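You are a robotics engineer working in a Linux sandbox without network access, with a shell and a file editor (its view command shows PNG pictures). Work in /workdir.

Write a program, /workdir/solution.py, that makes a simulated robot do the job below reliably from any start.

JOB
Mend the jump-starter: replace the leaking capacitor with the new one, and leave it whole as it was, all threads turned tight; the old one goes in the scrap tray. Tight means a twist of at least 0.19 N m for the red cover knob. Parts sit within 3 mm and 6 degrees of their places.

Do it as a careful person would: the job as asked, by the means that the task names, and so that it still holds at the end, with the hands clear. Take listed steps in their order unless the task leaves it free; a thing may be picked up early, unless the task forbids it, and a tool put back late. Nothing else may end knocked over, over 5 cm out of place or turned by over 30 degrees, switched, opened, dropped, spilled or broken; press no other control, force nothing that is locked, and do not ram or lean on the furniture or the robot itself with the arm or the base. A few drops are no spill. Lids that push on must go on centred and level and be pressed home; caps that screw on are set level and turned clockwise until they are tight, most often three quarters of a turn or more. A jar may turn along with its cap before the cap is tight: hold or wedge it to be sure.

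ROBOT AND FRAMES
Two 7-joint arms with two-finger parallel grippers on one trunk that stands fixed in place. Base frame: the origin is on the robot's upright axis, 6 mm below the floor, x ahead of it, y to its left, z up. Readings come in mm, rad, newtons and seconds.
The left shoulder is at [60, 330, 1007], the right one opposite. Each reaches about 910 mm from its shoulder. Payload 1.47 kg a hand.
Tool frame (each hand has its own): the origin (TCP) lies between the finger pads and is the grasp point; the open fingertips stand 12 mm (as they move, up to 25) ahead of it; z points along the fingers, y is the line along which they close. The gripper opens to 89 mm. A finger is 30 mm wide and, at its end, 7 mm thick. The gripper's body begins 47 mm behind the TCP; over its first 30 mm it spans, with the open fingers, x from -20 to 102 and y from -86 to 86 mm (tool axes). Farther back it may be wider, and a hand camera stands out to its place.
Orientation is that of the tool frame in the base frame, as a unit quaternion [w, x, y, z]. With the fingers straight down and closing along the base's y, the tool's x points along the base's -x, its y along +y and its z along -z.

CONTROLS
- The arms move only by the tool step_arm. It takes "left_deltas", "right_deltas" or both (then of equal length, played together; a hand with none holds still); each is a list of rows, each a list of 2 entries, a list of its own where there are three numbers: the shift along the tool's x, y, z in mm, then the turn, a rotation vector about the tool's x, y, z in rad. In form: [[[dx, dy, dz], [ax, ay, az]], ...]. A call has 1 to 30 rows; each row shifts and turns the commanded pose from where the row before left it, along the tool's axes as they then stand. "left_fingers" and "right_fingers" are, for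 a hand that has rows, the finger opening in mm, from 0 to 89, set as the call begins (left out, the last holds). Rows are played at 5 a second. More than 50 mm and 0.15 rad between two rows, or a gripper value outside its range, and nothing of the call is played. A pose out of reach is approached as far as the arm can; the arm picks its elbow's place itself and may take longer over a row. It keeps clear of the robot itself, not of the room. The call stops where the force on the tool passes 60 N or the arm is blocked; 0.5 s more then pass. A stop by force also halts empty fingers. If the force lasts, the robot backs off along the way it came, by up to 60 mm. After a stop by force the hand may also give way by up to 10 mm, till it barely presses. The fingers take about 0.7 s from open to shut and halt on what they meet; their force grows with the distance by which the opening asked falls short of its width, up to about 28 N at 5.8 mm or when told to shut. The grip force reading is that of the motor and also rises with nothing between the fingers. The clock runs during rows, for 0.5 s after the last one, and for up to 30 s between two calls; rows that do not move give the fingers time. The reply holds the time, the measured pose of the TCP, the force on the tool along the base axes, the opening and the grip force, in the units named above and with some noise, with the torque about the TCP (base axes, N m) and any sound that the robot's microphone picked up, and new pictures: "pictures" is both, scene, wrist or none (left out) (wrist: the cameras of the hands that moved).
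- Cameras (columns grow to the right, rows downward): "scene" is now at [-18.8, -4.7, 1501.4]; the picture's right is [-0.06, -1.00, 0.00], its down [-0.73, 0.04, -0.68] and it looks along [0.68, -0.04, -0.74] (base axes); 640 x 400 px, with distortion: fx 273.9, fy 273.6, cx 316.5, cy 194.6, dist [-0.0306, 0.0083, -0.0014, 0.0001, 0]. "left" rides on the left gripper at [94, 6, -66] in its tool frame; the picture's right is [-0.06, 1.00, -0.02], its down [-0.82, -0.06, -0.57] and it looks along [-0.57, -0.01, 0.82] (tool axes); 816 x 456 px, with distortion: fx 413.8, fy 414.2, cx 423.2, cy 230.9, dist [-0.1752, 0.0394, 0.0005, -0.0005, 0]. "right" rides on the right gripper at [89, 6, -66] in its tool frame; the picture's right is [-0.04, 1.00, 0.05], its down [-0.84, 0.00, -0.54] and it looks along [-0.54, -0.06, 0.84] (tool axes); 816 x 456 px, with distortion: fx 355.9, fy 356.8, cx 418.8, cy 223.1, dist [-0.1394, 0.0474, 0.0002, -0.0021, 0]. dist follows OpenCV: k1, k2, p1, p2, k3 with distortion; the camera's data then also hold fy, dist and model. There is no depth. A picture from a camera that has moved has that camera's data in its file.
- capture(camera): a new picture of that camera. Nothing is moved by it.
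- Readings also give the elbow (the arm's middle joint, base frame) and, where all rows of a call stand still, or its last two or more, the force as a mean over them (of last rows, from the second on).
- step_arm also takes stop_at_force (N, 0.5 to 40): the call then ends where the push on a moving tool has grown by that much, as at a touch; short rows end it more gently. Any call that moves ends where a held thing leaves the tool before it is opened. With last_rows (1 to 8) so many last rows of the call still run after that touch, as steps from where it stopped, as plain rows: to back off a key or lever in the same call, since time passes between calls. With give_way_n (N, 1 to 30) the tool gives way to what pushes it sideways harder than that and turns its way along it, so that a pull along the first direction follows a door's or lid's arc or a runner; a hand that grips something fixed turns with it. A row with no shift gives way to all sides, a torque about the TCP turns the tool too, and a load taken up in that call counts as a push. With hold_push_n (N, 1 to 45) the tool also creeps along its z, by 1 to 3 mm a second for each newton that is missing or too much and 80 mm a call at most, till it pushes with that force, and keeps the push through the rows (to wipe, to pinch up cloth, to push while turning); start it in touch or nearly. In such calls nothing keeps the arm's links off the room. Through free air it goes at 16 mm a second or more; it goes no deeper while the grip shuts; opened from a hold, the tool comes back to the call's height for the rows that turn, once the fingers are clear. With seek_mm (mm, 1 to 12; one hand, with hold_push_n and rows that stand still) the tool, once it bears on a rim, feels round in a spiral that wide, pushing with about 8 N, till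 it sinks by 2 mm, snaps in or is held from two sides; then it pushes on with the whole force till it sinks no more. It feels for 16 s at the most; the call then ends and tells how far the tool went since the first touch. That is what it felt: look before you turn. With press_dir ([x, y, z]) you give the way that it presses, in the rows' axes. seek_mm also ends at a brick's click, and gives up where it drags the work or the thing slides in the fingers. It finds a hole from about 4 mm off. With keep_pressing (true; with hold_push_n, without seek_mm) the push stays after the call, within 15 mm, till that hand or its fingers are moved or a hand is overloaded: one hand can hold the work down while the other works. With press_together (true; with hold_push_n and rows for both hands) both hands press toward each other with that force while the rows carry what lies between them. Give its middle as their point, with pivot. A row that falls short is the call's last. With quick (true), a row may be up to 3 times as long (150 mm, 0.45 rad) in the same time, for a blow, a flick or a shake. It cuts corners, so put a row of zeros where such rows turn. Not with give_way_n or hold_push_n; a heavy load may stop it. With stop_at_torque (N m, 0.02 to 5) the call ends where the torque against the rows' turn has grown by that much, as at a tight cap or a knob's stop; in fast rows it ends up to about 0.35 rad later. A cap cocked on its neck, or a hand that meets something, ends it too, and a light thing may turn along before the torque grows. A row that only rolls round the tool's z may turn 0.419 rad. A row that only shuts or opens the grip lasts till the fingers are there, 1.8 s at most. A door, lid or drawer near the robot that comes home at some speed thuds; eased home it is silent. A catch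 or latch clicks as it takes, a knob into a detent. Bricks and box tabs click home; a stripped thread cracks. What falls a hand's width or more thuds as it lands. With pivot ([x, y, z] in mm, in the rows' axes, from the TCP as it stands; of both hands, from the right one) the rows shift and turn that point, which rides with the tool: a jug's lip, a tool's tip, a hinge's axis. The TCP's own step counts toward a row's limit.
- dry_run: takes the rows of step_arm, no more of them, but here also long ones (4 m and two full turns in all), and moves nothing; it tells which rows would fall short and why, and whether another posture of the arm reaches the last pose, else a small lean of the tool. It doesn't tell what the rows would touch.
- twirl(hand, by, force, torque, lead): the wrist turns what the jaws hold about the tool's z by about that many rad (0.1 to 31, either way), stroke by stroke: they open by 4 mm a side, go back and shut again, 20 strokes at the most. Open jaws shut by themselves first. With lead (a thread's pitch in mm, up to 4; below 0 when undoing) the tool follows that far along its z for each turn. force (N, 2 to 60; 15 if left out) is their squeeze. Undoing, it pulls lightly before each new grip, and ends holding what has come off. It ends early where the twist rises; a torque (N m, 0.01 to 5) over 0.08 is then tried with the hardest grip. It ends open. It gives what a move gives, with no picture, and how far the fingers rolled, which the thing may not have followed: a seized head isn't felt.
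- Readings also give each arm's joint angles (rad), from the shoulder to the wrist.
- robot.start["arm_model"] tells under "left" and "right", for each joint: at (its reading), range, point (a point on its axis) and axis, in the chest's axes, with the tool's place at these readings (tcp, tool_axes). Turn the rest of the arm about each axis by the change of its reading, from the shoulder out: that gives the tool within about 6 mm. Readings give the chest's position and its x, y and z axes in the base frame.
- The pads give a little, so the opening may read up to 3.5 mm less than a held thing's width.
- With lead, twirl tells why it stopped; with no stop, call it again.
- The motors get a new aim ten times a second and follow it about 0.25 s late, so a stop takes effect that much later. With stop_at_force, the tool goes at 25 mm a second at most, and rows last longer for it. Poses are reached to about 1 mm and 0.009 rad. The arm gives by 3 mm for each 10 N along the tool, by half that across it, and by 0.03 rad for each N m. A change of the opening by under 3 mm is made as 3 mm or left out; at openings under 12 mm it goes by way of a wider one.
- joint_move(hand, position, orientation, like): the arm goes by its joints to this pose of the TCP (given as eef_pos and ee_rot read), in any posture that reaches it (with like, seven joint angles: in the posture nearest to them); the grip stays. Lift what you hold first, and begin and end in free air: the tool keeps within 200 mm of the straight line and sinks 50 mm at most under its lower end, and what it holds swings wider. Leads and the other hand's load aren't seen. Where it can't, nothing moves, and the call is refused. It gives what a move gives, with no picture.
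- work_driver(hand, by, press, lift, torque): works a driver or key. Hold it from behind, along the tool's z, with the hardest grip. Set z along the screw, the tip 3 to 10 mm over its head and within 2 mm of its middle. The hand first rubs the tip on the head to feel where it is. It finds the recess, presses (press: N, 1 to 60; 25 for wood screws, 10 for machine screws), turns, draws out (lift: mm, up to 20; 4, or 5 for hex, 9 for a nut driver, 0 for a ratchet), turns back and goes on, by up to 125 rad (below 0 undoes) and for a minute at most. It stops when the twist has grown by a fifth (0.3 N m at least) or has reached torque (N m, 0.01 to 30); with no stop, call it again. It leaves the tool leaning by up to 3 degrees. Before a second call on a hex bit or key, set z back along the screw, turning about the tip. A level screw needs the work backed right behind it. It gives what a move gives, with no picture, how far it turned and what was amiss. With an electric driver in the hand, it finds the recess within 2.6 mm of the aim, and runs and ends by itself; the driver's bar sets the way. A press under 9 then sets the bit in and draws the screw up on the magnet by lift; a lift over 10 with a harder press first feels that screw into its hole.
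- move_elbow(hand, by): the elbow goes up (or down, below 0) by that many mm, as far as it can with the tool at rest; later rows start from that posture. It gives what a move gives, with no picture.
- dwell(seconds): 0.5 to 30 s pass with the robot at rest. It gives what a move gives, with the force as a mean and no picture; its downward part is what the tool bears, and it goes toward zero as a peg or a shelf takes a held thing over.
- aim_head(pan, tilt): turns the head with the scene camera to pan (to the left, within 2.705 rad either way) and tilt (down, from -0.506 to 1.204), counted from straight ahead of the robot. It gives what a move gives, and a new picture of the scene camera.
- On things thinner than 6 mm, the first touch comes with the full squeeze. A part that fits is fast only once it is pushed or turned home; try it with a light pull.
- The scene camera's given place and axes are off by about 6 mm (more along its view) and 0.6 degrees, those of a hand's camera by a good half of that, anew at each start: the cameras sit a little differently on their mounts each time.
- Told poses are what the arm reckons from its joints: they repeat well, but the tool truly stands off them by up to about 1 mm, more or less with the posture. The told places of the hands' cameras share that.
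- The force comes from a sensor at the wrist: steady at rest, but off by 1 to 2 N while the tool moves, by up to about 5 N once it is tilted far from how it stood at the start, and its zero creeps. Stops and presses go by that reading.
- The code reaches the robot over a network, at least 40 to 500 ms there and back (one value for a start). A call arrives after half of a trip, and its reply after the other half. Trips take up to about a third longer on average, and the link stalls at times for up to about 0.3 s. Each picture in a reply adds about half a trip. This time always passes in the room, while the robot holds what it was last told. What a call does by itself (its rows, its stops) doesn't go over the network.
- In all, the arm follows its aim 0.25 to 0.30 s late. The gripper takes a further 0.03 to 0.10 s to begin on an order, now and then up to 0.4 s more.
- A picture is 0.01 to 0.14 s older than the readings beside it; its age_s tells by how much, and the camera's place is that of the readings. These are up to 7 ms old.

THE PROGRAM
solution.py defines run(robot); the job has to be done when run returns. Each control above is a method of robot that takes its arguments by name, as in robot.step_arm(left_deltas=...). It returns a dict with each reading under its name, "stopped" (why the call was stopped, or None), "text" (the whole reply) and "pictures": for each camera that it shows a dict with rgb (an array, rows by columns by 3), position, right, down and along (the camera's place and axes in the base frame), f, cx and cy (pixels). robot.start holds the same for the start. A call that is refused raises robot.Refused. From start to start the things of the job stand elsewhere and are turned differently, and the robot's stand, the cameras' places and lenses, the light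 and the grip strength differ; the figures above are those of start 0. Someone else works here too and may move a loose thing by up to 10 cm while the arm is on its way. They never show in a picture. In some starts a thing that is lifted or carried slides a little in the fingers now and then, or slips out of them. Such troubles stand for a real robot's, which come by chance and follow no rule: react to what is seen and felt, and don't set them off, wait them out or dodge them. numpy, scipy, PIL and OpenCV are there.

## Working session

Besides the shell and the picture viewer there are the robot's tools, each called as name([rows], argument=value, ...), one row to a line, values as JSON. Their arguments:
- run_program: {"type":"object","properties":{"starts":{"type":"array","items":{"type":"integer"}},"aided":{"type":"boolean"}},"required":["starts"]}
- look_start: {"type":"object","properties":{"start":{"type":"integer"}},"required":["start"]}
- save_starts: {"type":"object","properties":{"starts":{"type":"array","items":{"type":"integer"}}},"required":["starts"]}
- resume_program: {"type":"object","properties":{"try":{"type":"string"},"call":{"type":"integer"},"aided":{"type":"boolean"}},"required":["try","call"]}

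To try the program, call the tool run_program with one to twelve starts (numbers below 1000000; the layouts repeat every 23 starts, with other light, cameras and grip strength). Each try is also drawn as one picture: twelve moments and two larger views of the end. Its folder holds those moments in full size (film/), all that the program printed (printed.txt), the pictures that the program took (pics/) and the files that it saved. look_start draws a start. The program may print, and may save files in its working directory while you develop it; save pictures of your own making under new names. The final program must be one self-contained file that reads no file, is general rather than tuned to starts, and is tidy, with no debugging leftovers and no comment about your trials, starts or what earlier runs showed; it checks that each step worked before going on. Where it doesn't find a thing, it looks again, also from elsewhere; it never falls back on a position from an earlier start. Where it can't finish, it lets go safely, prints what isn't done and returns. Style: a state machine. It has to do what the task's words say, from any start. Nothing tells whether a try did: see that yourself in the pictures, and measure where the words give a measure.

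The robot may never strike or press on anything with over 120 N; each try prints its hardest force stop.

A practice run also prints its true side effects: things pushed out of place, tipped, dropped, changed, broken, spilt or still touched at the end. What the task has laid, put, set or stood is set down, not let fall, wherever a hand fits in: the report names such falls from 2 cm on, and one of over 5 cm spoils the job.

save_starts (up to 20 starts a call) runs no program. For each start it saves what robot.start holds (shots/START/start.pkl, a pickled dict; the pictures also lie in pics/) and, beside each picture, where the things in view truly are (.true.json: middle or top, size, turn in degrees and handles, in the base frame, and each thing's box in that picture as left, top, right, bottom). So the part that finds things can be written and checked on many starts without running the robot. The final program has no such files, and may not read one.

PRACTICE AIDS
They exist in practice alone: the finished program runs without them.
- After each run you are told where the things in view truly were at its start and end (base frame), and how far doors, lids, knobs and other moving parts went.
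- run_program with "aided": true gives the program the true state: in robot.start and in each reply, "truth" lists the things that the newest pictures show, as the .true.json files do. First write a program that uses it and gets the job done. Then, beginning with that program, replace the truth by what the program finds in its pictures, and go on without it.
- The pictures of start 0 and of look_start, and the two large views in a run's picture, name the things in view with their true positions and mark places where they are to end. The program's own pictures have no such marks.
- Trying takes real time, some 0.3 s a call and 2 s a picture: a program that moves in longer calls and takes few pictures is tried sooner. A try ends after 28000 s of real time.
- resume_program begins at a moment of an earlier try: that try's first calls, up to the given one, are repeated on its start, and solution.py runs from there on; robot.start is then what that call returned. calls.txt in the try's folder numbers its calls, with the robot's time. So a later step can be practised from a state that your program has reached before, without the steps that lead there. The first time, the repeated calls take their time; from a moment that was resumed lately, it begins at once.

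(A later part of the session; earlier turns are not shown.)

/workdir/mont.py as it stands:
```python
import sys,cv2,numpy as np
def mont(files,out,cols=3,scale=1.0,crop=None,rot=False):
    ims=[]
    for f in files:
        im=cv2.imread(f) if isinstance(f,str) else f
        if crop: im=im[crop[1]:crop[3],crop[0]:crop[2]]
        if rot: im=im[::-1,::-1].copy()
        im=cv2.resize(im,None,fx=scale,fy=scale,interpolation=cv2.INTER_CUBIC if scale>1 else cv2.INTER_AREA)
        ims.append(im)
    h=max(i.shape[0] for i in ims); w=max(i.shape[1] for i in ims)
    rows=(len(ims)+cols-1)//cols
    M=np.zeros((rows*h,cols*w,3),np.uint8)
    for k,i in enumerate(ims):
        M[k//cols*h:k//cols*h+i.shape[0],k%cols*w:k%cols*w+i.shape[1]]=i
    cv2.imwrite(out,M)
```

resume_program(try="runs/022_start77", call=185, aided=true)

```text
start 77: the program crashed; ended at 451 s after 58 calls; force stops 0; side effects: jump cap2 on the floor; picture: runs/024_start77/film.png
truly, at the start (base frame, mm): capacitor middle [638.0, 137.0, 768.0], turned 163.0 degrees; black cover middle [685.0, -15.0, 802.0], turned -87.0 degrees; red cover knob middle [681.0, 59.0, 833.0], turned -87.0 degrees; red cover knob middle [690.0, -90.0, 833.0], turned -87.0 degrees; jump scrap top [659.0, -205.0, 739.0], turned -90.0 degrees; boxed cell middle [585.0, -338.0, 755.0], turned -60.0 degrees; scrap tray middle [659.0, -205.0, 749.0], turned -90.0 degrees; card pack middle [692.0, -347.0, 748.0], turned -130.0 degrees; shipping label middle [705.0, -512.0, 810.0], turned -87.0 degrees; label feeder middle [738.0, -511.0, 772.0], turned -87.0 degrees; jump-starter case middle [684.0, -15.0, 786.0], turned -87.0 degrees
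truly, at the end (base frame, mm): capacitor middle [683.0, 30.0, 787.0], turned -86.0 degrees; capacitor middle [686.0, -15.0, 787.0], turned -86.0 degrees; capacitor middle [622.0, 286.0, 13.0], turned -149.0 degrees; black cover middle [584.0, -33.0, 758.0], turned -87.0 degrees; red cover knob middle [577.0, 100.0, 743.0], turned -132.0 degrees; red cover knob middle [559.0, -172.0, 743.0], turned -57.0 degrees; leaking capacitor middle [657.0, -206.0, 772.0], turned -65.0 degrees; jump scrap top [659.0, -205.0, 739.0], turned -90.0 degrees; shipping label middle [705.0, -512.0, 810.0], turned -87.0 degrees; boxed cell middle [585.0, -338.0, 755.0], turned -60.0 degrees; card pack middle [692.0, -347.0, 748.0], turned -130.0 degrees; label feeder middle [738.0, -511.0, 772.0], turned -87.0 degrees; jump-starter case middle [684.0, -15.0, 786.0], turned -86.0 degrees; shipping box left bottom flap middle [612.0, -652.0, 743.0], turned to 0.0 degrees (shut 90.0, open 0.0); scrap tray middle [659.0, -205.0, 749.0], turned -90.0 degrees; shipping box front bottom flap middle [595.0, -677.0, 737.0], turned to 0.0 degrees (shut 90.0, open 0.0)
truly, parts that move: shipping box left bottom flap turns from 90 (shut) to 0 (open) degrees: 0 at the start, 0 to 0 on the way, 0 at the end; shipping box front bottom flap turns from 90 (shut) to 0 (open) degrees: 0 at the start, 0 to 0 on the way, 0 at the end; shipping box left wall turns from 90 (shut) to 0 (open) degrees: 2 at the start, 2 to 2 on the way, 2 at the end; shipping box left top flap turns from 90 (shut) to 0 (open) degrees: 0 at the start, 0 to 0 on the way, 0 at the end; shipping box back bottom flap turns from 90 (shut) to 0 (open) degrees: 0 at the start, 0 to 0 on the way, 0 at the end
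Traceback (most recent call last):
  File "solution.py", line 331, in run
    shift(L,t['centre'],(720,140),90,K); go(L,L.rest)
    ~~~~~^^^^^^^^^^^^^^^^^^^^^^^^^^^^^^
  File "solution.py", line 323, in shift
    p=Pose.with_tips_at(at_height(c,Z+34+up),h*DEG,l*DEG); go(a,p.raised(125),fingers=52); a.reach(a.pose); a.ease(p); a.reach(p); a.set_fingers(0); go(a,p.raised(125),step=15)
                                                                                                            ~~~~~~^^^
  File "solution.py", line 280, in ease
    raise Trouble(f"the {self.side} hand met something on its way")
<run_path>.Trouble: the left hand met something on its way
```

```bash
cd /workdir && grep -E "see|touch|gap|reach|stop" runs/024_start77/log.txt | cut -c1-120; python3 -c "
from mont import mont; import glob
fs=[f for f in sorted(glob.glob('runs/024_start77/pics/*left.png')) if '/000' not in f]
mont(fs,'/tmp/m.png',cols=6,scale=0.8,crop=(260,90,580,440))"
```

```text
  see ([650.0, 230.0, 768.0], [36.0, 36.0, 66.0], 163.0, 0, [735.0, 801.0])
gap 36.0
l [649.3 230.1 812.3] h-59 l10 36.0 [ 0.2  1.3 -0.3  0.5 -2.7 -1.3  2.1] out of reach
  see ([650.0, 230.0, 813.0], [36.0, 36.0, 66.0], -178.0, 60, [774.0, 852.0])
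touch 27.273748475824732
l [647.6 230.3 832.2] h-60 l10 54.0 [ 0.3  1.4 -1.4  0.6 -1.7 -1.6  1.9] out of reach
  see ([649.0, 227.0, 753.0], [36.0, 36.0, 66.0], -154.0, 89, [727.0, 778.0])
l [646.1 230.3 843.3] h-1 l6 54.0 [ 0.3  1.4 -1.5  0.4 -1.7 -1.6  3.1] out of reach
  see ([649.0, 227.0, 753.0], [36.0, 36.0, 66.0], -154.0, 89, [727.0, 778.0])
l [645.8 229.7 843.4] h-0 l6 54.0 [ 0.3  1.4 -1.5  0.4 -1.7 -1.6  3.1] out of reach
  see ([649.0, 227.0, 753.0], [36.0, 36.0, 66.0], -154.0, 89, [727.0, 778.0])
l [644.1 229.8 844.4] h-8 l6 54.0 [ 0.4  1.4 -1.5  0.5 -1.7 -1.6  2.9] out of reach
  see ([649.0, 227.0, 753.0], [36.0, 36.0, 66.0], -154.0, 89, [727.0, 778.0])
gap 36.0
l [648.6 226.9 800.7] h-60 l9 36.0 [ 0.3  1.4 -1.   0.5 -2.  -1.4  2. ] out of reach
  see ([647.0, 231.0, 800.0], [36.0, 36.0, 66.0], -118.0, 150, [759.0, 841.0])
touch 35.855487427102844
l [647.8 227.  826.9] h-60 l9 54.4 [ 0.3  1.3 -1.1  0.5 -2.  -1.5  2. ] out of reach
l [646.4 227.4 826.4] h-60 l9 54.4 [ 0.3  1.3 -1.1  0.5 -1.9 -1.5  1.9] out of reach
  see ([622.0, 286.0, 13.0], [36.0, 36.0, 66.0], -149.0, 90, [-13.0, 38.0])
l [633.5 256.9 843.1] h15 l5 54.4 [ 0.5  1.4 -1.7  0.8 -1.6 -1.6  3.1] out of reach
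  see ([622.0, 286.0, 13.0], [36.0, 36.0, 66.0], -149.0, 90, [-13.0, 38.0])
  see ([622.0, 286.0, 13.0], [36.0, 36.0, 66.0], -149.0, 90, [-13.0, 38.0])
  see ([622.0, 286.0, 13.0], [36.0, 36.0, 66.0], -149.0, 90, [-13.0, 38.0])
l [621.  286.9 880. ] h-12 l0 51.1 [ 0.2  1.3 -1.1  0.4 -2.1 -1.7  2.8] out of reach
```

View /tmp/m.png

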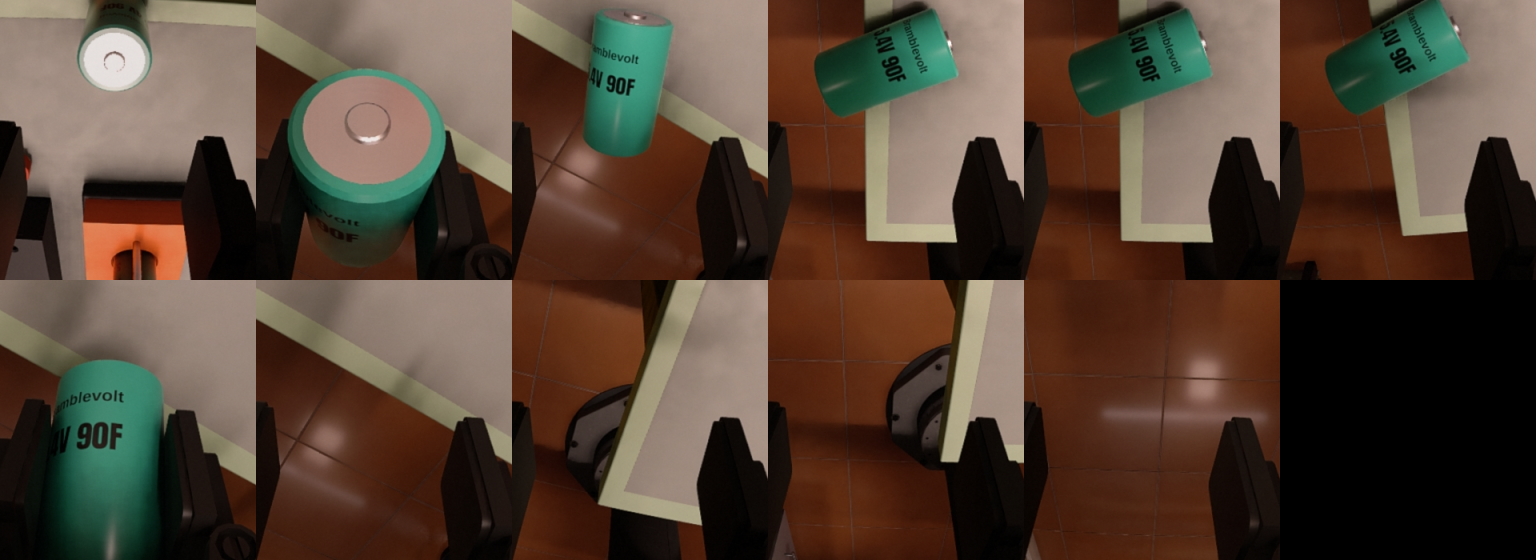

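```bash
cd /workdir && cat build.sh && ./build.sh && wc -l src/*.py && cat src/a_geom.py src/b_arm.py
```

```text
#!/bin/sh
cd /workdir
cat src/[a-g]_*.py > solution.py
[ "$1" = dbg ] && cat dev/dbg.py $2 >> solution.py
python3 -m py_compile solution.py && wc -l solution.py
1558 solution.py
  121 src/a_geom.py
  183 src/b_arm.py
  264 src/c_vision.py
  151 src/d_things.py
  161 src/e_place.py
  261 src/f_hands.py
  417 src/g_job.py
 1558 total
"""Replaces the leaking capacitor of a jump-starter. Lengths in mm, angles in rad, forces in N."""

from collections import Counter
from dataclasses import dataclass, replace
from itertools import cycle, islice

import cv2
import numpy as np
from scipy import ndimage
from scipy.optimize import least_squares
from scipy.spatial.transform import Rotation

DEG = np.pi / 180
UP = np.array([0.0, 0.0, 1.0])


class Trouble(Exception):
    """A step did not work."""


# ---------------------------------------------------------------- geometry

def wrap(angle):
    return (angle + np.pi) % (2 * np.pi) - np.pi


def turn_z(angle):
    c, s = np.cos(angle), np.sin(angle)
    return np.array([[c, -s, 0], [s, c, 0], [0, 0, 1]])


def at_height(point, z):
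    return np.array([point[0], point[1], z], float)


PAD_AHEAD = 12.5    # from the TCP to the middle of the shut pads
TIP_AHEAD = 12.3    # from there to the fingertips


@dataclass(frozen=True)
class Pose:
    """Place of a hand: the point between its pads, the direction of its camera side,
    and how far the fingers lean from straight down toward that direction."""
    point: np.ndarray
    heading: float
    lean: float = 0.0

    @classmethod
    def of_tool(cls, tcp, axes):
        return cls(tcp + PAD_AHEAD * axes[:, 2], np.arctan2(axes[1, 0], axes[0, 0]), np.arcsin(axes[2, 0]))

    @classmethod
    def with_tips_at(cls, point, heading, lean=0.0):
        """The pose whose pads lie over the point and whose lowest finger corner is level with it."""
        return cls(point + UP * (TIP_AHEAD * np.cos(lean) + 15 * abs(np.sin(lean))), heading, lean)

    @property
    def axes(self):
        c, s = np.cos(self.lean), np.sin(self.lean)
        return turn_z(self.heading) @ np.array([[c, 0, s], [0, -1, 0], [s, 0, -c]])

    @property
    def tcp(self):
        return self.point - PAD_AHEAD * self.axes[:, 2]

    def shifted(self, by):
        return replace(self, point=self.point + by)

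    def raised(self, by):
        return self.shifted(UP * by)

    def at_height(self, z):
        return replace(self, point=at_height(self.point, z))

    def turned(self, by):
        return replace(self, heading=self.heading + by)


@dataclass(frozen=True)
class Block:
    """Something that stands on the bench, as an upright prism with rounded corners."""
    top: np.ndarray
    half: tuple = (0.0, 0.0)
    yaw: float = 0.0
    radius: float = 0.0

    def beside(self, points):
        """Level distance of points from the outline, below zero inside."""
        out = np.abs((points[..., :2] - self.top[:2]) @ turn_z(self.yaw)[:2, :2]) - self.half
        return np.linalg.norm(np.maximum(out, 0), axis=-1) + np.minimum(out.max(-1), 0) - self.radius

    def distance(self, points):
        return np.maximum(self.beside(points), points[..., 2] - self.top[2])


def hand_outline(opening):
    """Points on the fingers, the gripper's body and its camera, in tool axes from the TCP."""
    side = opening / 2
    slabs = [((-15, 15), (side, side + 8), 24), ((-15, 15), (side, side + 11), 8),
             ((-15, 15), (side, side + 20), -8), ((-15, 15), (side, side + 32), -28),
             ((-20, 20), (0, max(side + 42, 62)), -47), ((-20, 102), (0, 50), -47),
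             ((-42, 110), (0, 55), -77)]
    return np.array([(x, sign * y, z) for xs, ys, z in slabs for sign in (1, -1)
                     for x in np.linspace(*xs, 2 + int(np.ptp(xs) / 20))
                     for y in np.linspace(*ys, 2 + int(np.ptp(ys) / 20))])


def finger_hulls(opening):
    outline = hand_outline(opening)
    fingers = outline[outline[:, 2] > -40]
    return [fingers[sign * fingers[:, 1] >= 0] for sign in (1, -1)]


SIGHT_LINE = np.linspace((23, 0, -13), (69, 0, -48), 4)    # from between the fingers toward the camera


def clearance(pose, outline, blocks):
    points = pose.tcp + np.vstack([outline, SIGHT_LINE]) @ pose.axes.T
    return min(block.distance(points).min() for block in blocks)


# ---------------------------------------------------------------- arms

STILL = [[0, 0, 0], [0, 0, 0]]
OUTSTRETCHED = [0.1, 0.4, 0.0, 1.6, 0.0, 1.2, 0.0]    # the posture with the longest reach


class Link:
    """The robot with its newest readings."""

    def __init__(self, robot):
        self.robot = robot
        self.readings = robot.start

    def call(self, control, **arguments):
        try:
            reply = getattr(self.robot, control)(**arguments)
        except self.robot.Refused as refusal:
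            raise Trouble(f"{control} was refused: {refusal}") from refusal
        self.readings = {**self.readings, **reply}
        return reply


class Arm:
    """One arm. It keeps track of the commanded pose, since the robot takes only steps."""

    def __init__(self, link, side):
        self.link = link
        self.side = side
        self.sign = 1 if side == "left" else -1
        self.shoulder = np.array([60.0, 330.0 * self.sign, 1007.0])
        self.rest = Pose(np.array([560.0, 430.0 * self.sign, 970.0]), 60 * DEG * self.sign)
        self.shut = False
        self.adopt_measured()

    def reading(self, name):
        return np.array(self.link.readings[f"{self.side}_{name}"], float)

    @property
    def tool(self):
        w, x, y, z = self.reading("ee_rot")
        return self.reading("eef_pos"), Rotation.from_quat([x, y, z, w]).as_matrix()

    @property
    def measured(self):
        return Pose.of_tool(*self.tool)

    @property
    def gap(self):
        return float(self.reading("finger_gap"))

    @property
    def force(self):
        return self.reading("wrist_force")

    @property
    def twist(self):
        """Torque on the hand about the upright line through its pads, in N m."""
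        return (self.reading("ft_torque") - PAD_AHEAD / 1000 * np.cross(self.tool[1][:, 2], self.force))[2]

    def adopt_measured(self):
        self.aim = self.tool
        self.pose = self.measured

    def bearing(self, point):
        return np.arctan2(point[1] - self.shoulder[1], point[0] - self.shoulder[0])

    def wrist_heading(self, pose):
        """The heading as the wrist counts it: its stop lies where the camera side faces the shoulder."""
        bearing = self.bearing(pose.point)
        return bearing + wrap(pose.heading - bearing)

    def reaches(self, pose):
        along = pose.axes[:, 2]
        flange = pose.tcp - 247 * along - self.shoulder
        stretch = np.hypot(flange @ along, np.linalg.norm(np.cross(flange, along)) - 76)
        roll = abs(wrap(pose.heading - self.bearing(pose.point)))
        return 400 < stretch < 641 and roll < 162 * DEG

    def drawn_in(self, pose):
        """The pose, drawn toward the shoulder and turned off the wrist's stop as far as need be."""
        bearing = self.bearing(pose.point)
        pose = replace(pose, heading=bearing + np.clip(wrap(pose.heading - bearing), -160 * DEG, 160 * DEG))
        nearer = (pose.shifted(turn_z(bearing) @ [-by, 0, 0]) for by in range(0, 300, 4))
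        return next((near for near in nearer if self.reaches(near)), pose)

    def on_way_to(self, goal, share):
        """The pose at this share of the way from the commanded one to the goal."""
        start = self.pose
        return Pose(start.point + share * (goal.point - start.point),
                    start.heading + share * (self.wrist_heading(goal) - self.wrist_heading(start)),
                    start.lean + share * (goal.lean - start.lean))

    def rows_to(self, goal, step, swing):
        """Rows that lead straight from the commanded pose to the goal."""
        start, end = self.pose, self.on_way_to(goal, 1)
        length = np.linalg.norm(end.point - start.point)
        angle = np.hypot(end.heading - start.heading, end.lean - start.lean)
        if start.lean or goal.lean or length > 1:    # only a pure roll may be fast
            swing = min(swing, 0.14)
        count = int(np.ceil(max(length / step, angle / swing, 1)))
        first = 1 if np.allclose(self.aim[1], start.axes, atol=0.002) else 0
        rows = []
        for share in np.arange(first, count + 1) / count:
            pose = self.on_way_to(goal, share)
            tcp, axes = self.aim
            shift = np.round(axes.T @ (pose.tcp - tcp), 1)    # the robot takes no finer steps
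            spin = np.round(Rotation.from_matrix(axes.T @ pose.axes).as_rotvec(), 3)
            if abs(spin[2]) > 0.145:
                spin[:2] = 0
            rows.append([shift.tolist(), spin.tolist()])
            self.aim = tcp + axes @ shift, axes @ Rotation.from_rotvec(spin).as_matrix()
        self.pose = goal
        return rows

    def move(self, *goals, step=40.0, swing=0.41, fingers=None, wait=0, settle=0, **options):
        """Goes through the goals, with still rows before and after. Returns why it was cut short, if so."""
        rows = [row for goal in goals for row in self.rows_to(goal, step, swing)]
        rows = [STILL] * wait + rows + [STILL] * settle
        if fingers is not None:
            self.shut = fingers == 0
            options[f"{self.side}_fingers"] = float(np.clip(fingers, 0, 89))
        for first in range(0, len(rows), 30):
            reply = self.link.call("step_arm", **{f"{self.side}_deltas": rows[first:first + 30]}, **options)
            stop = reply["stopped"] or ("out of reach" if "out of reach" in reply["text"] else None)
            if stop:
                self.adopt_measured()
                return stop
        return None

    def set_fingers(self, opening, settle=1):
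        self.move(fingers=opening, wait=1, settle=settle)

    def reach(self, goal, **options):
        """Goes to a pose in free air and corrects what is left over."""
        if options or np.linalg.norm(self.pose.tcp - goal.tcp) > 0.1 or self.pose.heading != goal.heading:
            self.move(goal, settle=1, **options)
        for _ in range(2):
            tcp, axes = self.tool
            askew = Rotation.from_matrix(axes.T @ goal.axes).magnitude()
            if np.linalg.norm(tcp - goal.tcp) < 0.8 and askew < 0.6 * DEG:
                return
            self.adopt_measured()
            self.move(goal, settle=1)
        if np.linalg.norm(self.measured.point - goal.point) > 3:
            raise Trouble(f"the {self.side} hand does not get to its place")

    def feel(self, goal, force, step=5.0, **options):
        """Goes slowly toward a pose till the hand meets something. Tells whether it did."""
        way = goal.point - self.pose.point
        stop = self.move(goal, step=step, stop_at_force=force, **options)
        if stop and "line" in stop:    # after a touch the commanded pose stays on its line
            self.pose = goal.shifted(way * ((self.measured.point - goal.point) @ way) / max(way @ way, 1e-6))
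            self.aim = self.pose.tcp, self.pose.axes
        return bool(stop)

    def ease(self, goal, force=8.0, **options):
        """Goes slowly to a pose, where nothing should be in the way."""
        if self.feel(goal, force, **options):
            raise Trouble(f"the {self.side} hand met something on its way")

    def touch_down(self, z, force=3.0):
        """Lowers the hand till it bears on something, to 5 mm under z at most. Returns how far over z it is."""
        height = np.inf
        for _ in range(3):
            touched = self.feel(self.pose.at_height(z - 5), force, step=1.4)
            before, height = height, self.measured.point[2] - z
            if not touched or height < 1.5 or before - height < 0.7:
                break
        return height

    def seek(self, force, spread):
        """Presses down and feels round till what the hand holds sinks into its place."""
        self.move(settle=5, hold_push_n=force, seek_mm=spread, press_dir=(-UP @ self.pose.axes).round(3).tolist())
        self.adopt_measured()

    def unfold(self):
        """Takes the rest pose in the posture that reaches farthest."""
        x, y, z, w = Rotation.from_matrix(self.rest.axes).as_quat()
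        self.link.call("joint_move", hand=self.side, position=self.rest.tcp.tolist(),
                       orientation=[w, x, y, z], like=OUTSTRETCHED)
        self.adopt_measured()
```

```bash
cd /workdir && cat src/c_vision.py src/d_things.py
```

```text
# ---------------------------------------------------------------- seeing

class Camera:
    """What is learnt about a hand camera: its error on the mount and its colour cast."""

    def __init__(self):
        self.mount = np.zeros(6)    # shift and turn in the camera's axes
        self.gain = np.ones(3, np.float32)


class View:
    """An undistorted picture. The fingers, and what they hold, are blanked out."""

    def __init__(self, picture, camera, hidden=()):
        self.camera = camera
        self.told = (np.array(picture["position"], float),
                     np.array([picture["right"], picture["down"], picture["along"]], float).T)
        height, width = picture["rgb"].shape[:2]
        size = (int(1.25 * width), int(1.15 * height))
        self.focal, self.middle = picture["f"], np.array(size) / 2
        lens = [[picture["f"], 0, picture["cx"]], [0, picture.get("fy", picture["f"]), picture["cy"]], [0, 0, 1]]
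        ideal = [[self.focal, 0, self.middle[0]], [0, self.focal, self.middle[1]], [0, 0, 1]]
        grid = cv2.initUndistortRectifyMap(np.array(lens), np.array(picture.get("dist", [0] * 5), float), None,
                                           np.array(ideal), size, cv2.CV_32FC1)
        smooth = cv2.GaussianBlur(np.asarray(picture["rgb"], np.float32), (0, 0), 0.8)
        self.raw = cv2.remap(smooth, *grid, cv2.INTER_LINEAR, borderValue=(np.nan,) * 3)
        blank = np.pad(np.zeros((size[1] - 2, size[0] - 2), np.uint8), 1, constant_values=1)
        for corners in hidden:
            hull = cv2.convexHull(self.project(corners).astype(np.int32))
            cv2.fillConvexPoly(blank, hull, 1)
            cv2.polylines(blank, [hull], True, 1, 12)
        self.raw[blank > 0] = np.nan
        self.develop()

    def develop(self):
        """Makes two maps a colour: tone for exact edges, and share, which ignores brightness."""
        red, green, blue = np.moveaxis(self.raw * self.camera.gain, -1, 0)
        light = (red + green) / 2 + 10
        self.tone = {"red": red - 0.75 * green, "teal": green - red, "dark": -light}
        self.share = {"red": np.clip(3.5 * (red - green) / light - 0.3, 0, 1),
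                      "teal": np.clip(3.5 * (np.minimum(green, 1.25 * blue) - red) / light - 0.3, 0, 1),
                      "dark": -2.2 * np.log(light + 1.5 * np.maximum(red - 1.1 * green, 0))}

    def frame(self, mount=None):
        mount = self.camera.mount if mount is None else mount
        position, axes = self.told
        return position + axes @ mount[:3], axes @ cv2.Rodrigues(mount[3:])[0]

    @property
    def eye(self):
        return self.frame()[0]

    def project(self, points, mount=None):
        position, axes = self.frame(mount)
        return self.to_pixels((points - position) @ axes)

    def to_pixels(self, seen):
        return seen[..., :2] * (self.focal / np.maximum(seen[..., 2:], 5)) + self.middle.astype(seen.dtype)

    @staticmethod
    def read(image, pixels):
        column = np.clip(pixels[..., 0] + 0.5, 0, image.shape[1] - 1).astype(np.int32)
        row = np.clip(pixels[..., 1] + 0.5, 0, image.shape[0] - 1).astype(np.int32)
        return image[row, column]

    def outward(self, points, tangents):
        run = self.project(points + 0.2 * tangents) - self.project(points)
        return run[:, ::-1] * [-1, 1] / (np.linalg.norm(run, axis=1, keepdims=True) + 1e-9)


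@dataclass(frozen=True)
class Solid:
    """A convex part of a thing. Without a colour it only hides other parts; an inlay is a gap in the colour."""
    corners: np.ndarray
    colour: str = None
    name: str = ""
    inlay: bool = False


def box(half, low, high):
    return np.array([(x, y, z) for x in (-half[0], half[0]) for y in (-half[1], half[1]) for z in (low, high)])


def drum(radius, low, high, x=0.0):
    angles = np.arange(36) * 10 * DEG
    return np.array([(x + radius * np.cos(a), radius * np.sin(a), z) for a in angles for z in (low, high)])


@dataclass(frozen=True)
class Thing:
    """Solids, the uppermost first, with the place of their frame and the blocks that may hide them."""
    solids: tuple
    origin: np.ndarray
    yaw: float = 0.0
    scale: float = 1.0
    among: tuple = ()

    def place(self, points):
        return self.origin + self.scale * np.asarray(points, float) @ turn_z(self.yaw).T

    def moved(self, shift, turn=0.0):
        return replace(self, origin=self.origin + shift, yaw=self.yaw + turn)

    def outlines(self, view, count=60):
        """Yields each coloured solid with points and tangents, in the thing's frame, of its unhidden outline."""
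        eye = (view.eye - self.origin) @ turn_z(self.yaw) / self.scale

        def flat(points):
            return (100 * (points[:, :2] - eye[:2]) / np.maximum(eye[2] - points[:, 2:], 1)).astype(np.float32)

        screens = []
        for solid in self.solids:
            loop = solid.corners[cv2.convexHull(flat(solid.corners), returnPoints=False)[:, 0]]
            if solid.colour:
                sides = np.roll(loop, -1, 0) - loop
                lengths = np.linalg.norm(sides, axis=1)
                ends = np.cumsum(lengths)
                total = int(count * np.sqrt(ends[-1] / 200))
                stations = (np.arange(total) + 0.5) * ends[-1] / total
                index = np.searchsorted(ends, stations)
                tangents = sides[index] / lengths[index, None]
                points = loop[index] + tangents * (stations - ends[index] + lengths[index])[:, None]
                free = np.array([solid.inlay or all(cv2.pointPolygonTest(s, spot, True) < -1.5 for s in screens)
                                 for spot in flat(points).tolist()])
                rays = self.place(points + np.linspace(0.02, 0.7, 30)[:, None, None] * (eye - points))
                for block in self.among:
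                    free &= block.distance(rays).min(0) > 0
                yield solid, points[free], tangents[free] * (-1 if solid.inlay else 1)
            screens.append(flat(loop))


def contrast(thing, views, shifts, width):
    """For each shift of the thing, how well its outlines part its colours from the ground, from 0 to 1."""
    found, seen, wanted = np.zeros(len(shifts)), np.zeros(len(shifts)), 0
    for view in views:
        position, axes = view.frame()
        for solid, points, tangents in thing.outlines(view, 30):
            points = thing.place(points)
            local = (points - position) @ axes
            outward = view.outward(points, tangents @ turn_z(thing.yaw).T)
            across = (outward * width * view.focal / np.maximum(local[:, 2:], 50)).astype(np.float32)
            pixels = view.to_pixels(local.astype(np.float32) + (shifts @ axes).astype(np.float32)[:, None])
            share = view.share[solid.colour]
            step = view.read(share, pixels - across) - view.read(share, pixels + across)
            found += np.nansum(np.clip(step, 0, 1), axis=1)
            seen += np.isfinite(step).sum(axis=1)
            wanted += len(points)
    return found / np.maximum(seen, 0.6 * wanted / np.sqrt(len(views)) + 1e-9)


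def level_grid(reach_x, reach_y, pitch):
    xs, ys = (pitch * np.arange(-(reach // pitch), reach // pitch + 1) for reach in (reach_x, reach_y))
    return np.stack(np.meshgrid(xs, ys, [0.0], indexing="ij"), -1).reshape(-1, 3)


def search(thing, views, spread, turn=0.0):
    """The best place within a spread and a turn of the given one, from coarse to fine, with its contrast."""
    best = 0.0
    for pitch, width in ((3.0, 4.0), (1.2, 1.5)):
        shifts = level_grid(spread, spread, pitch)
        turns = np.linspace(-turn, turn, 1 + 2 * int(np.ceil(turn * 60 / pitch)))
        scores = np.array([contrast(thing.moved(0, angle), views, shifts, width) for angle in turns])
        scores -= 0.015 * np.linalg.norm(shifts, axis=1) / spread
        angle, shift = np.unravel_index(scores.argmax(), scores.shape)
        thing, best = thing.moved(shifts[shift], turns[angle]), max(best, scores.max())
        spread, turn = 2 * pitch, min(turn, pitch / 60)
    return best, thing


@dataclass(frozen=True)
class Edges:
    """Outline points of a solid with the picture edges that belong to them."""
    view: View
    solid: Solid
    points: np.ndarray
    pixels: np.ndarray
    outward: np.ndarray
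    in_view: int

    def errors(self, thing, mount=None):
        return ((self.view.project(thing.place(self.points), mount) - self.pixels) * self.outward).sum(1)


def find_edges(thing, views, within):
    """The sharpest edges of the right colour within so many mm of the thing's outlines."""
    found = []
    for view in views:
        reach = max(3, round(within * view.focal / np.linalg.norm(thing.origin - view.eye)))
        offsets = np.arange(-reach - 2, reach + 3)
        for solid, points, tangents in thing.outlines(view):
            pixels = view.project(thing.place(points))
            outward = view.outward(thing.place(points), tangents @ turn_z(thing.yaw).T)
            line = pixels[:, None] + offsets[:, None] * outward[:, None]
            tone = ndimage.map_coordinates(view.tone[solid.colour], line.T[::-1], order=1, cval=np.nan).T
            rim = view.project(thing.place(points * [1, 1, 0] + UP * solid.corners[:, 2].max()))
            wall = ((pixels - rim) * outward).sum(1)    # a wall that is seen narrow blurs into its rim
            valid = np.isfinite(tone).all(1) & ((wall < 1) | (wall > min(reach, 5) + 3))
            drop = np.nan_to_num(tone[:, :-2] - tone[:, 2:])
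            best = drop[:, 1:-1].argmax(1) + 1
            before, peak, after = (drop[np.arange(len(drop)), best + k] for k in (-1, 0, 1))
            good = valid & (peak > 6) & (peak >= np.maximum(before, after))
            offset = offsets[best + 1] + 0.5 * (after - before) / np.maximum(2 * peak - before - after, 1e-3)
            found.append(Edges(view, solid, points[good], (pixels + offset[:, None] * outward)[good],
                               outward[good], int(valid.sum())))
    return found


def support(thing, views, name=None):
    """The share of the thing's outlines, or of one solid's, that lies on picture edges."""
    edges = [e for e in find_edges(thing, views, 1.5) if name in (None, e.solid.name)]
    return sum((np.abs(e.errors(thing)) < 2.5).sum() for e in edges) / max(sum(e.in_view for e in edges), 20)


def damped(errors, scale):
    """Errors reshaped so that least squares pays little heed to those far over the scale."""
    return np.sign(errors) * np.sqrt(np.log1p((errors / scale) ** 2))


def refine(thing, views):
    """Shifts and turns the thing on the bench till its outlines lie on the picture edges."""
    for within in (2.5, 1.2):
        edges, start = find_edges(thing, views, within), thing

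        def nudged(x):
            return start.moved([x[0], x[1], 0], x[2] * DEG)

        def errors(x):
            return np.concatenate([damped(e.errors(nudged(x)), within) for e in edges] + [x / 5])

        thing = nudged(least_squares(errors, np.zeros(3)).x)
    return thing


def match(thing, views, spread, turn=0.0):
    """The thing at its best place within a spread and a turn, and how like it the pictures are there, up to 1."""
    score, found = search(thing, views, spread, turn)
    found = refine(found, views)
    return (score + support(found, views)) / 2, found


def calibrate(thing, views, stages):
    """Fits the thing's place, height and size together with the mounts of the cameras that saw it."""
    cameras = list({id(view.camera): view.camera for view in views}.values())
    doubt = np.array([2.5, 2.5, 4.0, 0.005, 0.005, 0.005])
    for within in stages:
        edges, start = find_edges(thing, views, within), thing

        def unpack(x):
            fitted = replace(start.moved(x[:3], x[3] * DEG), scale=start.scale * (1 + x[4] / 100))
            return fitted, x[5:5 + 6 * len(cameras)].reshape(-1, 6) * doubt, x[-3 * len(views):].reshape(-1, 3)

        def errors(x):
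            fitted, mounts, slack = unpack(x)
            rows = [e.errors(fitted, mounts[cameras.index(e.view.camera)]
                             + np.pad(0.3 * slack[views.index(e.view)], (0, 3))) for e in edges]
            return np.concatenate([0.5 * damped(row, within) for row in rows] + [x[:5] / 30, x[5:]])

        guess = np.concatenate([np.zeros(5), *(c.mount / doubt for c in cameras), np.zeros(3 * len(views))])
        thing, mounts, _ = unpack(least_squares(errors, guess, method="lm", ftol=1e-4).x)
        for camera, mount in zip(cameras, mounts):
            camera.mount = mount
    return thing


# ---------------------------------------------------------------- the things of the job

# Proportions of the jump-starter at scale 1: x along the case from its middle, z from the bench.
STUD_X = (68.0, -68.0)
SEAT_X = (41.4, 0.0, -41.4)
SEAT_Z, LEDGE_Z, COVER_Z, STUD_Z, KNOB_Z = 17.0, 39.9, 82.9, 93.0, 97.0
CASE_HALF = (89.9, 38.85)
COVER_HALF = (81.05, 24.5)


@dataclass(frozen=True)
class Kind:
    """Shape of a loose part, from the middle of its underside."""
    solids: tuple
    half: tuple
    radius: float
    height: float
    alike: float          # the likeness from which it counts as seen
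    tips: float = 0.0     # height of the fingertips in a grasp
    depth: float = 0.0    # how far it has to be lifted to come out of the jump-starter

    @property
    def width(self):
        return 2 * (self.half[1] + self.radius)

    @property
    def base(self):
        """Points all over the rectangle that it stands in."""
        long, wide = np.add(self.half, self.radius)
        return np.array([(x, y, 0) for x in np.linspace(-long, long, 9) for y in (-wide, 0, wide)])

    @property
    def is_round(self):
        return self.half[0] == 0


KNOB = Kind((Solid(drum(12.9, 4, 14), "red"),), (0, 0), 13, 14, alike=0.68, tips=3)
COVER = Kind((*(Solid(drum(4.6, 43, 43.01, x), "dark") for x in STUD_X), Solid(box(COVER_HALF, 0, 43), "dark")),
             COVER_HALF, 0, 43, alike=0.68, tips=15, depth=STUD_Z - LEDGE_Z)
CAPACITOR = Kind((Solid(drum(16.4, 0, 58), "teal", "can"), Solid(drum(13.2, 59.4, 59.41), "teal", "top", inlay=True)),
                 (0, 0), 16.5, 60, alike=0.45, tips=31, depth=LEDGE_Z - SEAT_Z)
LEAKING = replace(CAPACITOR, solids=(Solid(drum(16.6, 0, 59), "dark"),))
TRAY = Kind((Solid(box((47, 62), 0, 28), "red"),), (38, 53), 10, 29, alike=0.55)

BENCH_PITCH = 3.0
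BENCH = (level_grid(231, 441, BENCH_PITCH) + [670, 0, 0]).reshape(155, -1, 3)    # all that the hands can reach


def device_solids(knob_rises, covered=True, sound_seats=()):
    """The jump-starter with knobs so far up these studs, and with its cover or with its capacitors bare."""
    knobs = [Solid(KNOB.solids[0].corners + [STUD_X[stud], 0, COVER_Z + rise], "red", f"knob {stud}")
             for stud, rise in knob_rises.items()]
    if covered:
        upper = [Solid(box(COVER_HALF, LEDGE_Z, COVER_Z), "dark", "cover")]
    else:
        top = CAPACITOR.solids[1]
        upper = [replace(top, corners=top.corners + [SEAT_X[seat], 0, SEAT_Z]) for seat in sound_seats]
        upper += [Solid(drum(17, LEDGE_Z, SEAT_Z + CAPACITOR.height, x)) for x in SEAT_X]
    return (*knobs, *upper, Solid(box(CASE_HALF, SEAT_Z, LEDGE_Z), "red", "case"))


def showing_only(thing, *names):
    return replace(thing, solids=tuple(s if s.name.startswith(names) else replace(s, colour=None)
                                       for s in thing.solids))


def blobs(views, colour, z, size, count, allowed=True):
    """Places on the level z where the views show a patch of this colour and about this size."""
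    total, seen = 0.0, 0.5
    sigma = size / 3.5 / BENCH_PITCH
    for view in views:
        share = view.read(view.share[colour], view.project(BENCH + UP * z))
        valid = np.isfinite(share).astype(np.float32)
        inner, outer = (cv2.GaussianBlur(np.nan_to_num(share), (0, 0), s) / (cv2.GaussianBlur(valid, (0, 0), s) + 1e-3)
                        for s in (sigma, 2 * sigma))
        total, seen = total + valid * (inner - outer), seen + valid
    score = np.where(allowed, total / seen, 0)
    peaks = (score == ndimage.maximum_filter(score, 7)) & (score > 0.01)
    return BENCH[peaks][np.argsort(-score[peaks])[:count]]


def find_device(views):
    """The closed jump-starter on a bench of unknown height: two red knobs with the rest between them."""
    solids, guesses = device_solids({0: 0.0, 1: 0.0}), []
    for z in np.arange(815.0, 876.0, 15.0):
        spots = blobs(views, "red", z - 4, 28, 14)
        for left in spots:
            for right in spots:
                scale = np.linalg.norm(left - right) / np.ptp(STUD_X)
                if 0.9 < scale < 1.25 and left[1] - right[1] > abs(left[0] - right[0]):
                    guess = Thing(solids, at_height((left + right) / 2, z - KNOB_Z * scale),
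                                  np.arctan2(left[1] - right[1], left[0] - right[0]), scale)
                    fit = np.mean([contrast(guess, [view], level_grid(6, 6, 3.0), 4).max() for view in views])
                    guesses.append((fit, guess))
    for _, guess in sorted(guesses, key=lambda pair: -pair[0])[:3]:
        device = fit_device(guess, views)
        if min(support(device, views, solid.name) for solid in solids) > 0.6:
            return device
        for view in views:
            view.camera.mount = np.zeros(6)
    return None


def fit_device(device, views):
    rough = calibrate(showing_only(device, "knob"), views, (8, 4))
    return calibrate(replace(rough, solids=device.solids), views, (3, 1.5, 1))


def mat_colour(view, device):
    """The colour of the mat round the jump-starter, or None where this view does not show it."""
    beside = Block(device.origin, np.multiply(CASE_HALF, device.scale), device.yaw).beside(BENCH)
    colours = view.read(view.raw, view.project(BENCH[(beside > 15) & (beside < 70)] + UP * device.origin[2]))
    colours = colours[np.isfinite(colours).all(1)]
    return np.median(colours, axis=0) if len(colours) > 500 else None


def balance_colours(views, device):
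    """Takes out each camera's colour cast, so that the mat is grey."""
    samples = [(view.camera, mat_colour(view, device)) for view in views]
    for view in views:
        casts = [colour / colour.mean() for camera, colour in samples if camera is view.camera and colour is not None]
        if casts:
            view.camera.gain = (1 / np.median(casts, axis=0)).astype(np.float32)
        view.develop()


def mat_room(views, device):
    """For each point of the bench grid, how far inside the mat it lies."""
    votes, seen = 0, 0
    for view in views:
        mat = mat_colour(view, device)
        if mat is not None:
            ratio = view.read(view.raw, view.project(BENCH + UP * device.origin[2])) / mat
            light = ratio.mean(-1)
            green = (2 * ratio[..., 1] - ratio[..., 0] - ratio[..., 2]) / (light + 0.01)
            votes = votes + ((np.ptp(ratio, axis=-1) < 0.3 * light) & (green < 0.16) & (abs(light - 0.9) < 0.45))
            seen = seen + np.isfinite(light)
    patches, _ = ndimage.label(ndimage.binary_opening(votes > 0.3 * seen, iterations=2))
    largest = np.argwhere(patches == np.bincount(patches[patches > 0], minlength=1).argmax())
    inside = cv2.fillConvexPoly(np.zeros(patches.shape, np.uint8), cv2.convexHull(largest[:, ::-1].astype(np.int32)), 1)
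    return BENCH_PITCH * ndimage.distance_transform_edt(np.pad(inside, 1))[1:-1, 1:-1]


def matches_on_bench(kind, views, z, scale, allowed, among):
    """Yields likenesses and places of what looks like a part that stands on the level z."""
    for spot in blobs(views, kind.solids[0].colour, z + 0.6 * kind.height * scale, kind.width * scale,
                      6 if kind.is_round else 4, allowed):
        guess = Thing(kind.solids, at_height(spot, z), 0.0, scale, among)
        yield match(guess, views, 15 + 1.3 * abs(kind.half[0] - kind.half[1]), 0.0 if kind.is_round else 90 * DEG)
```

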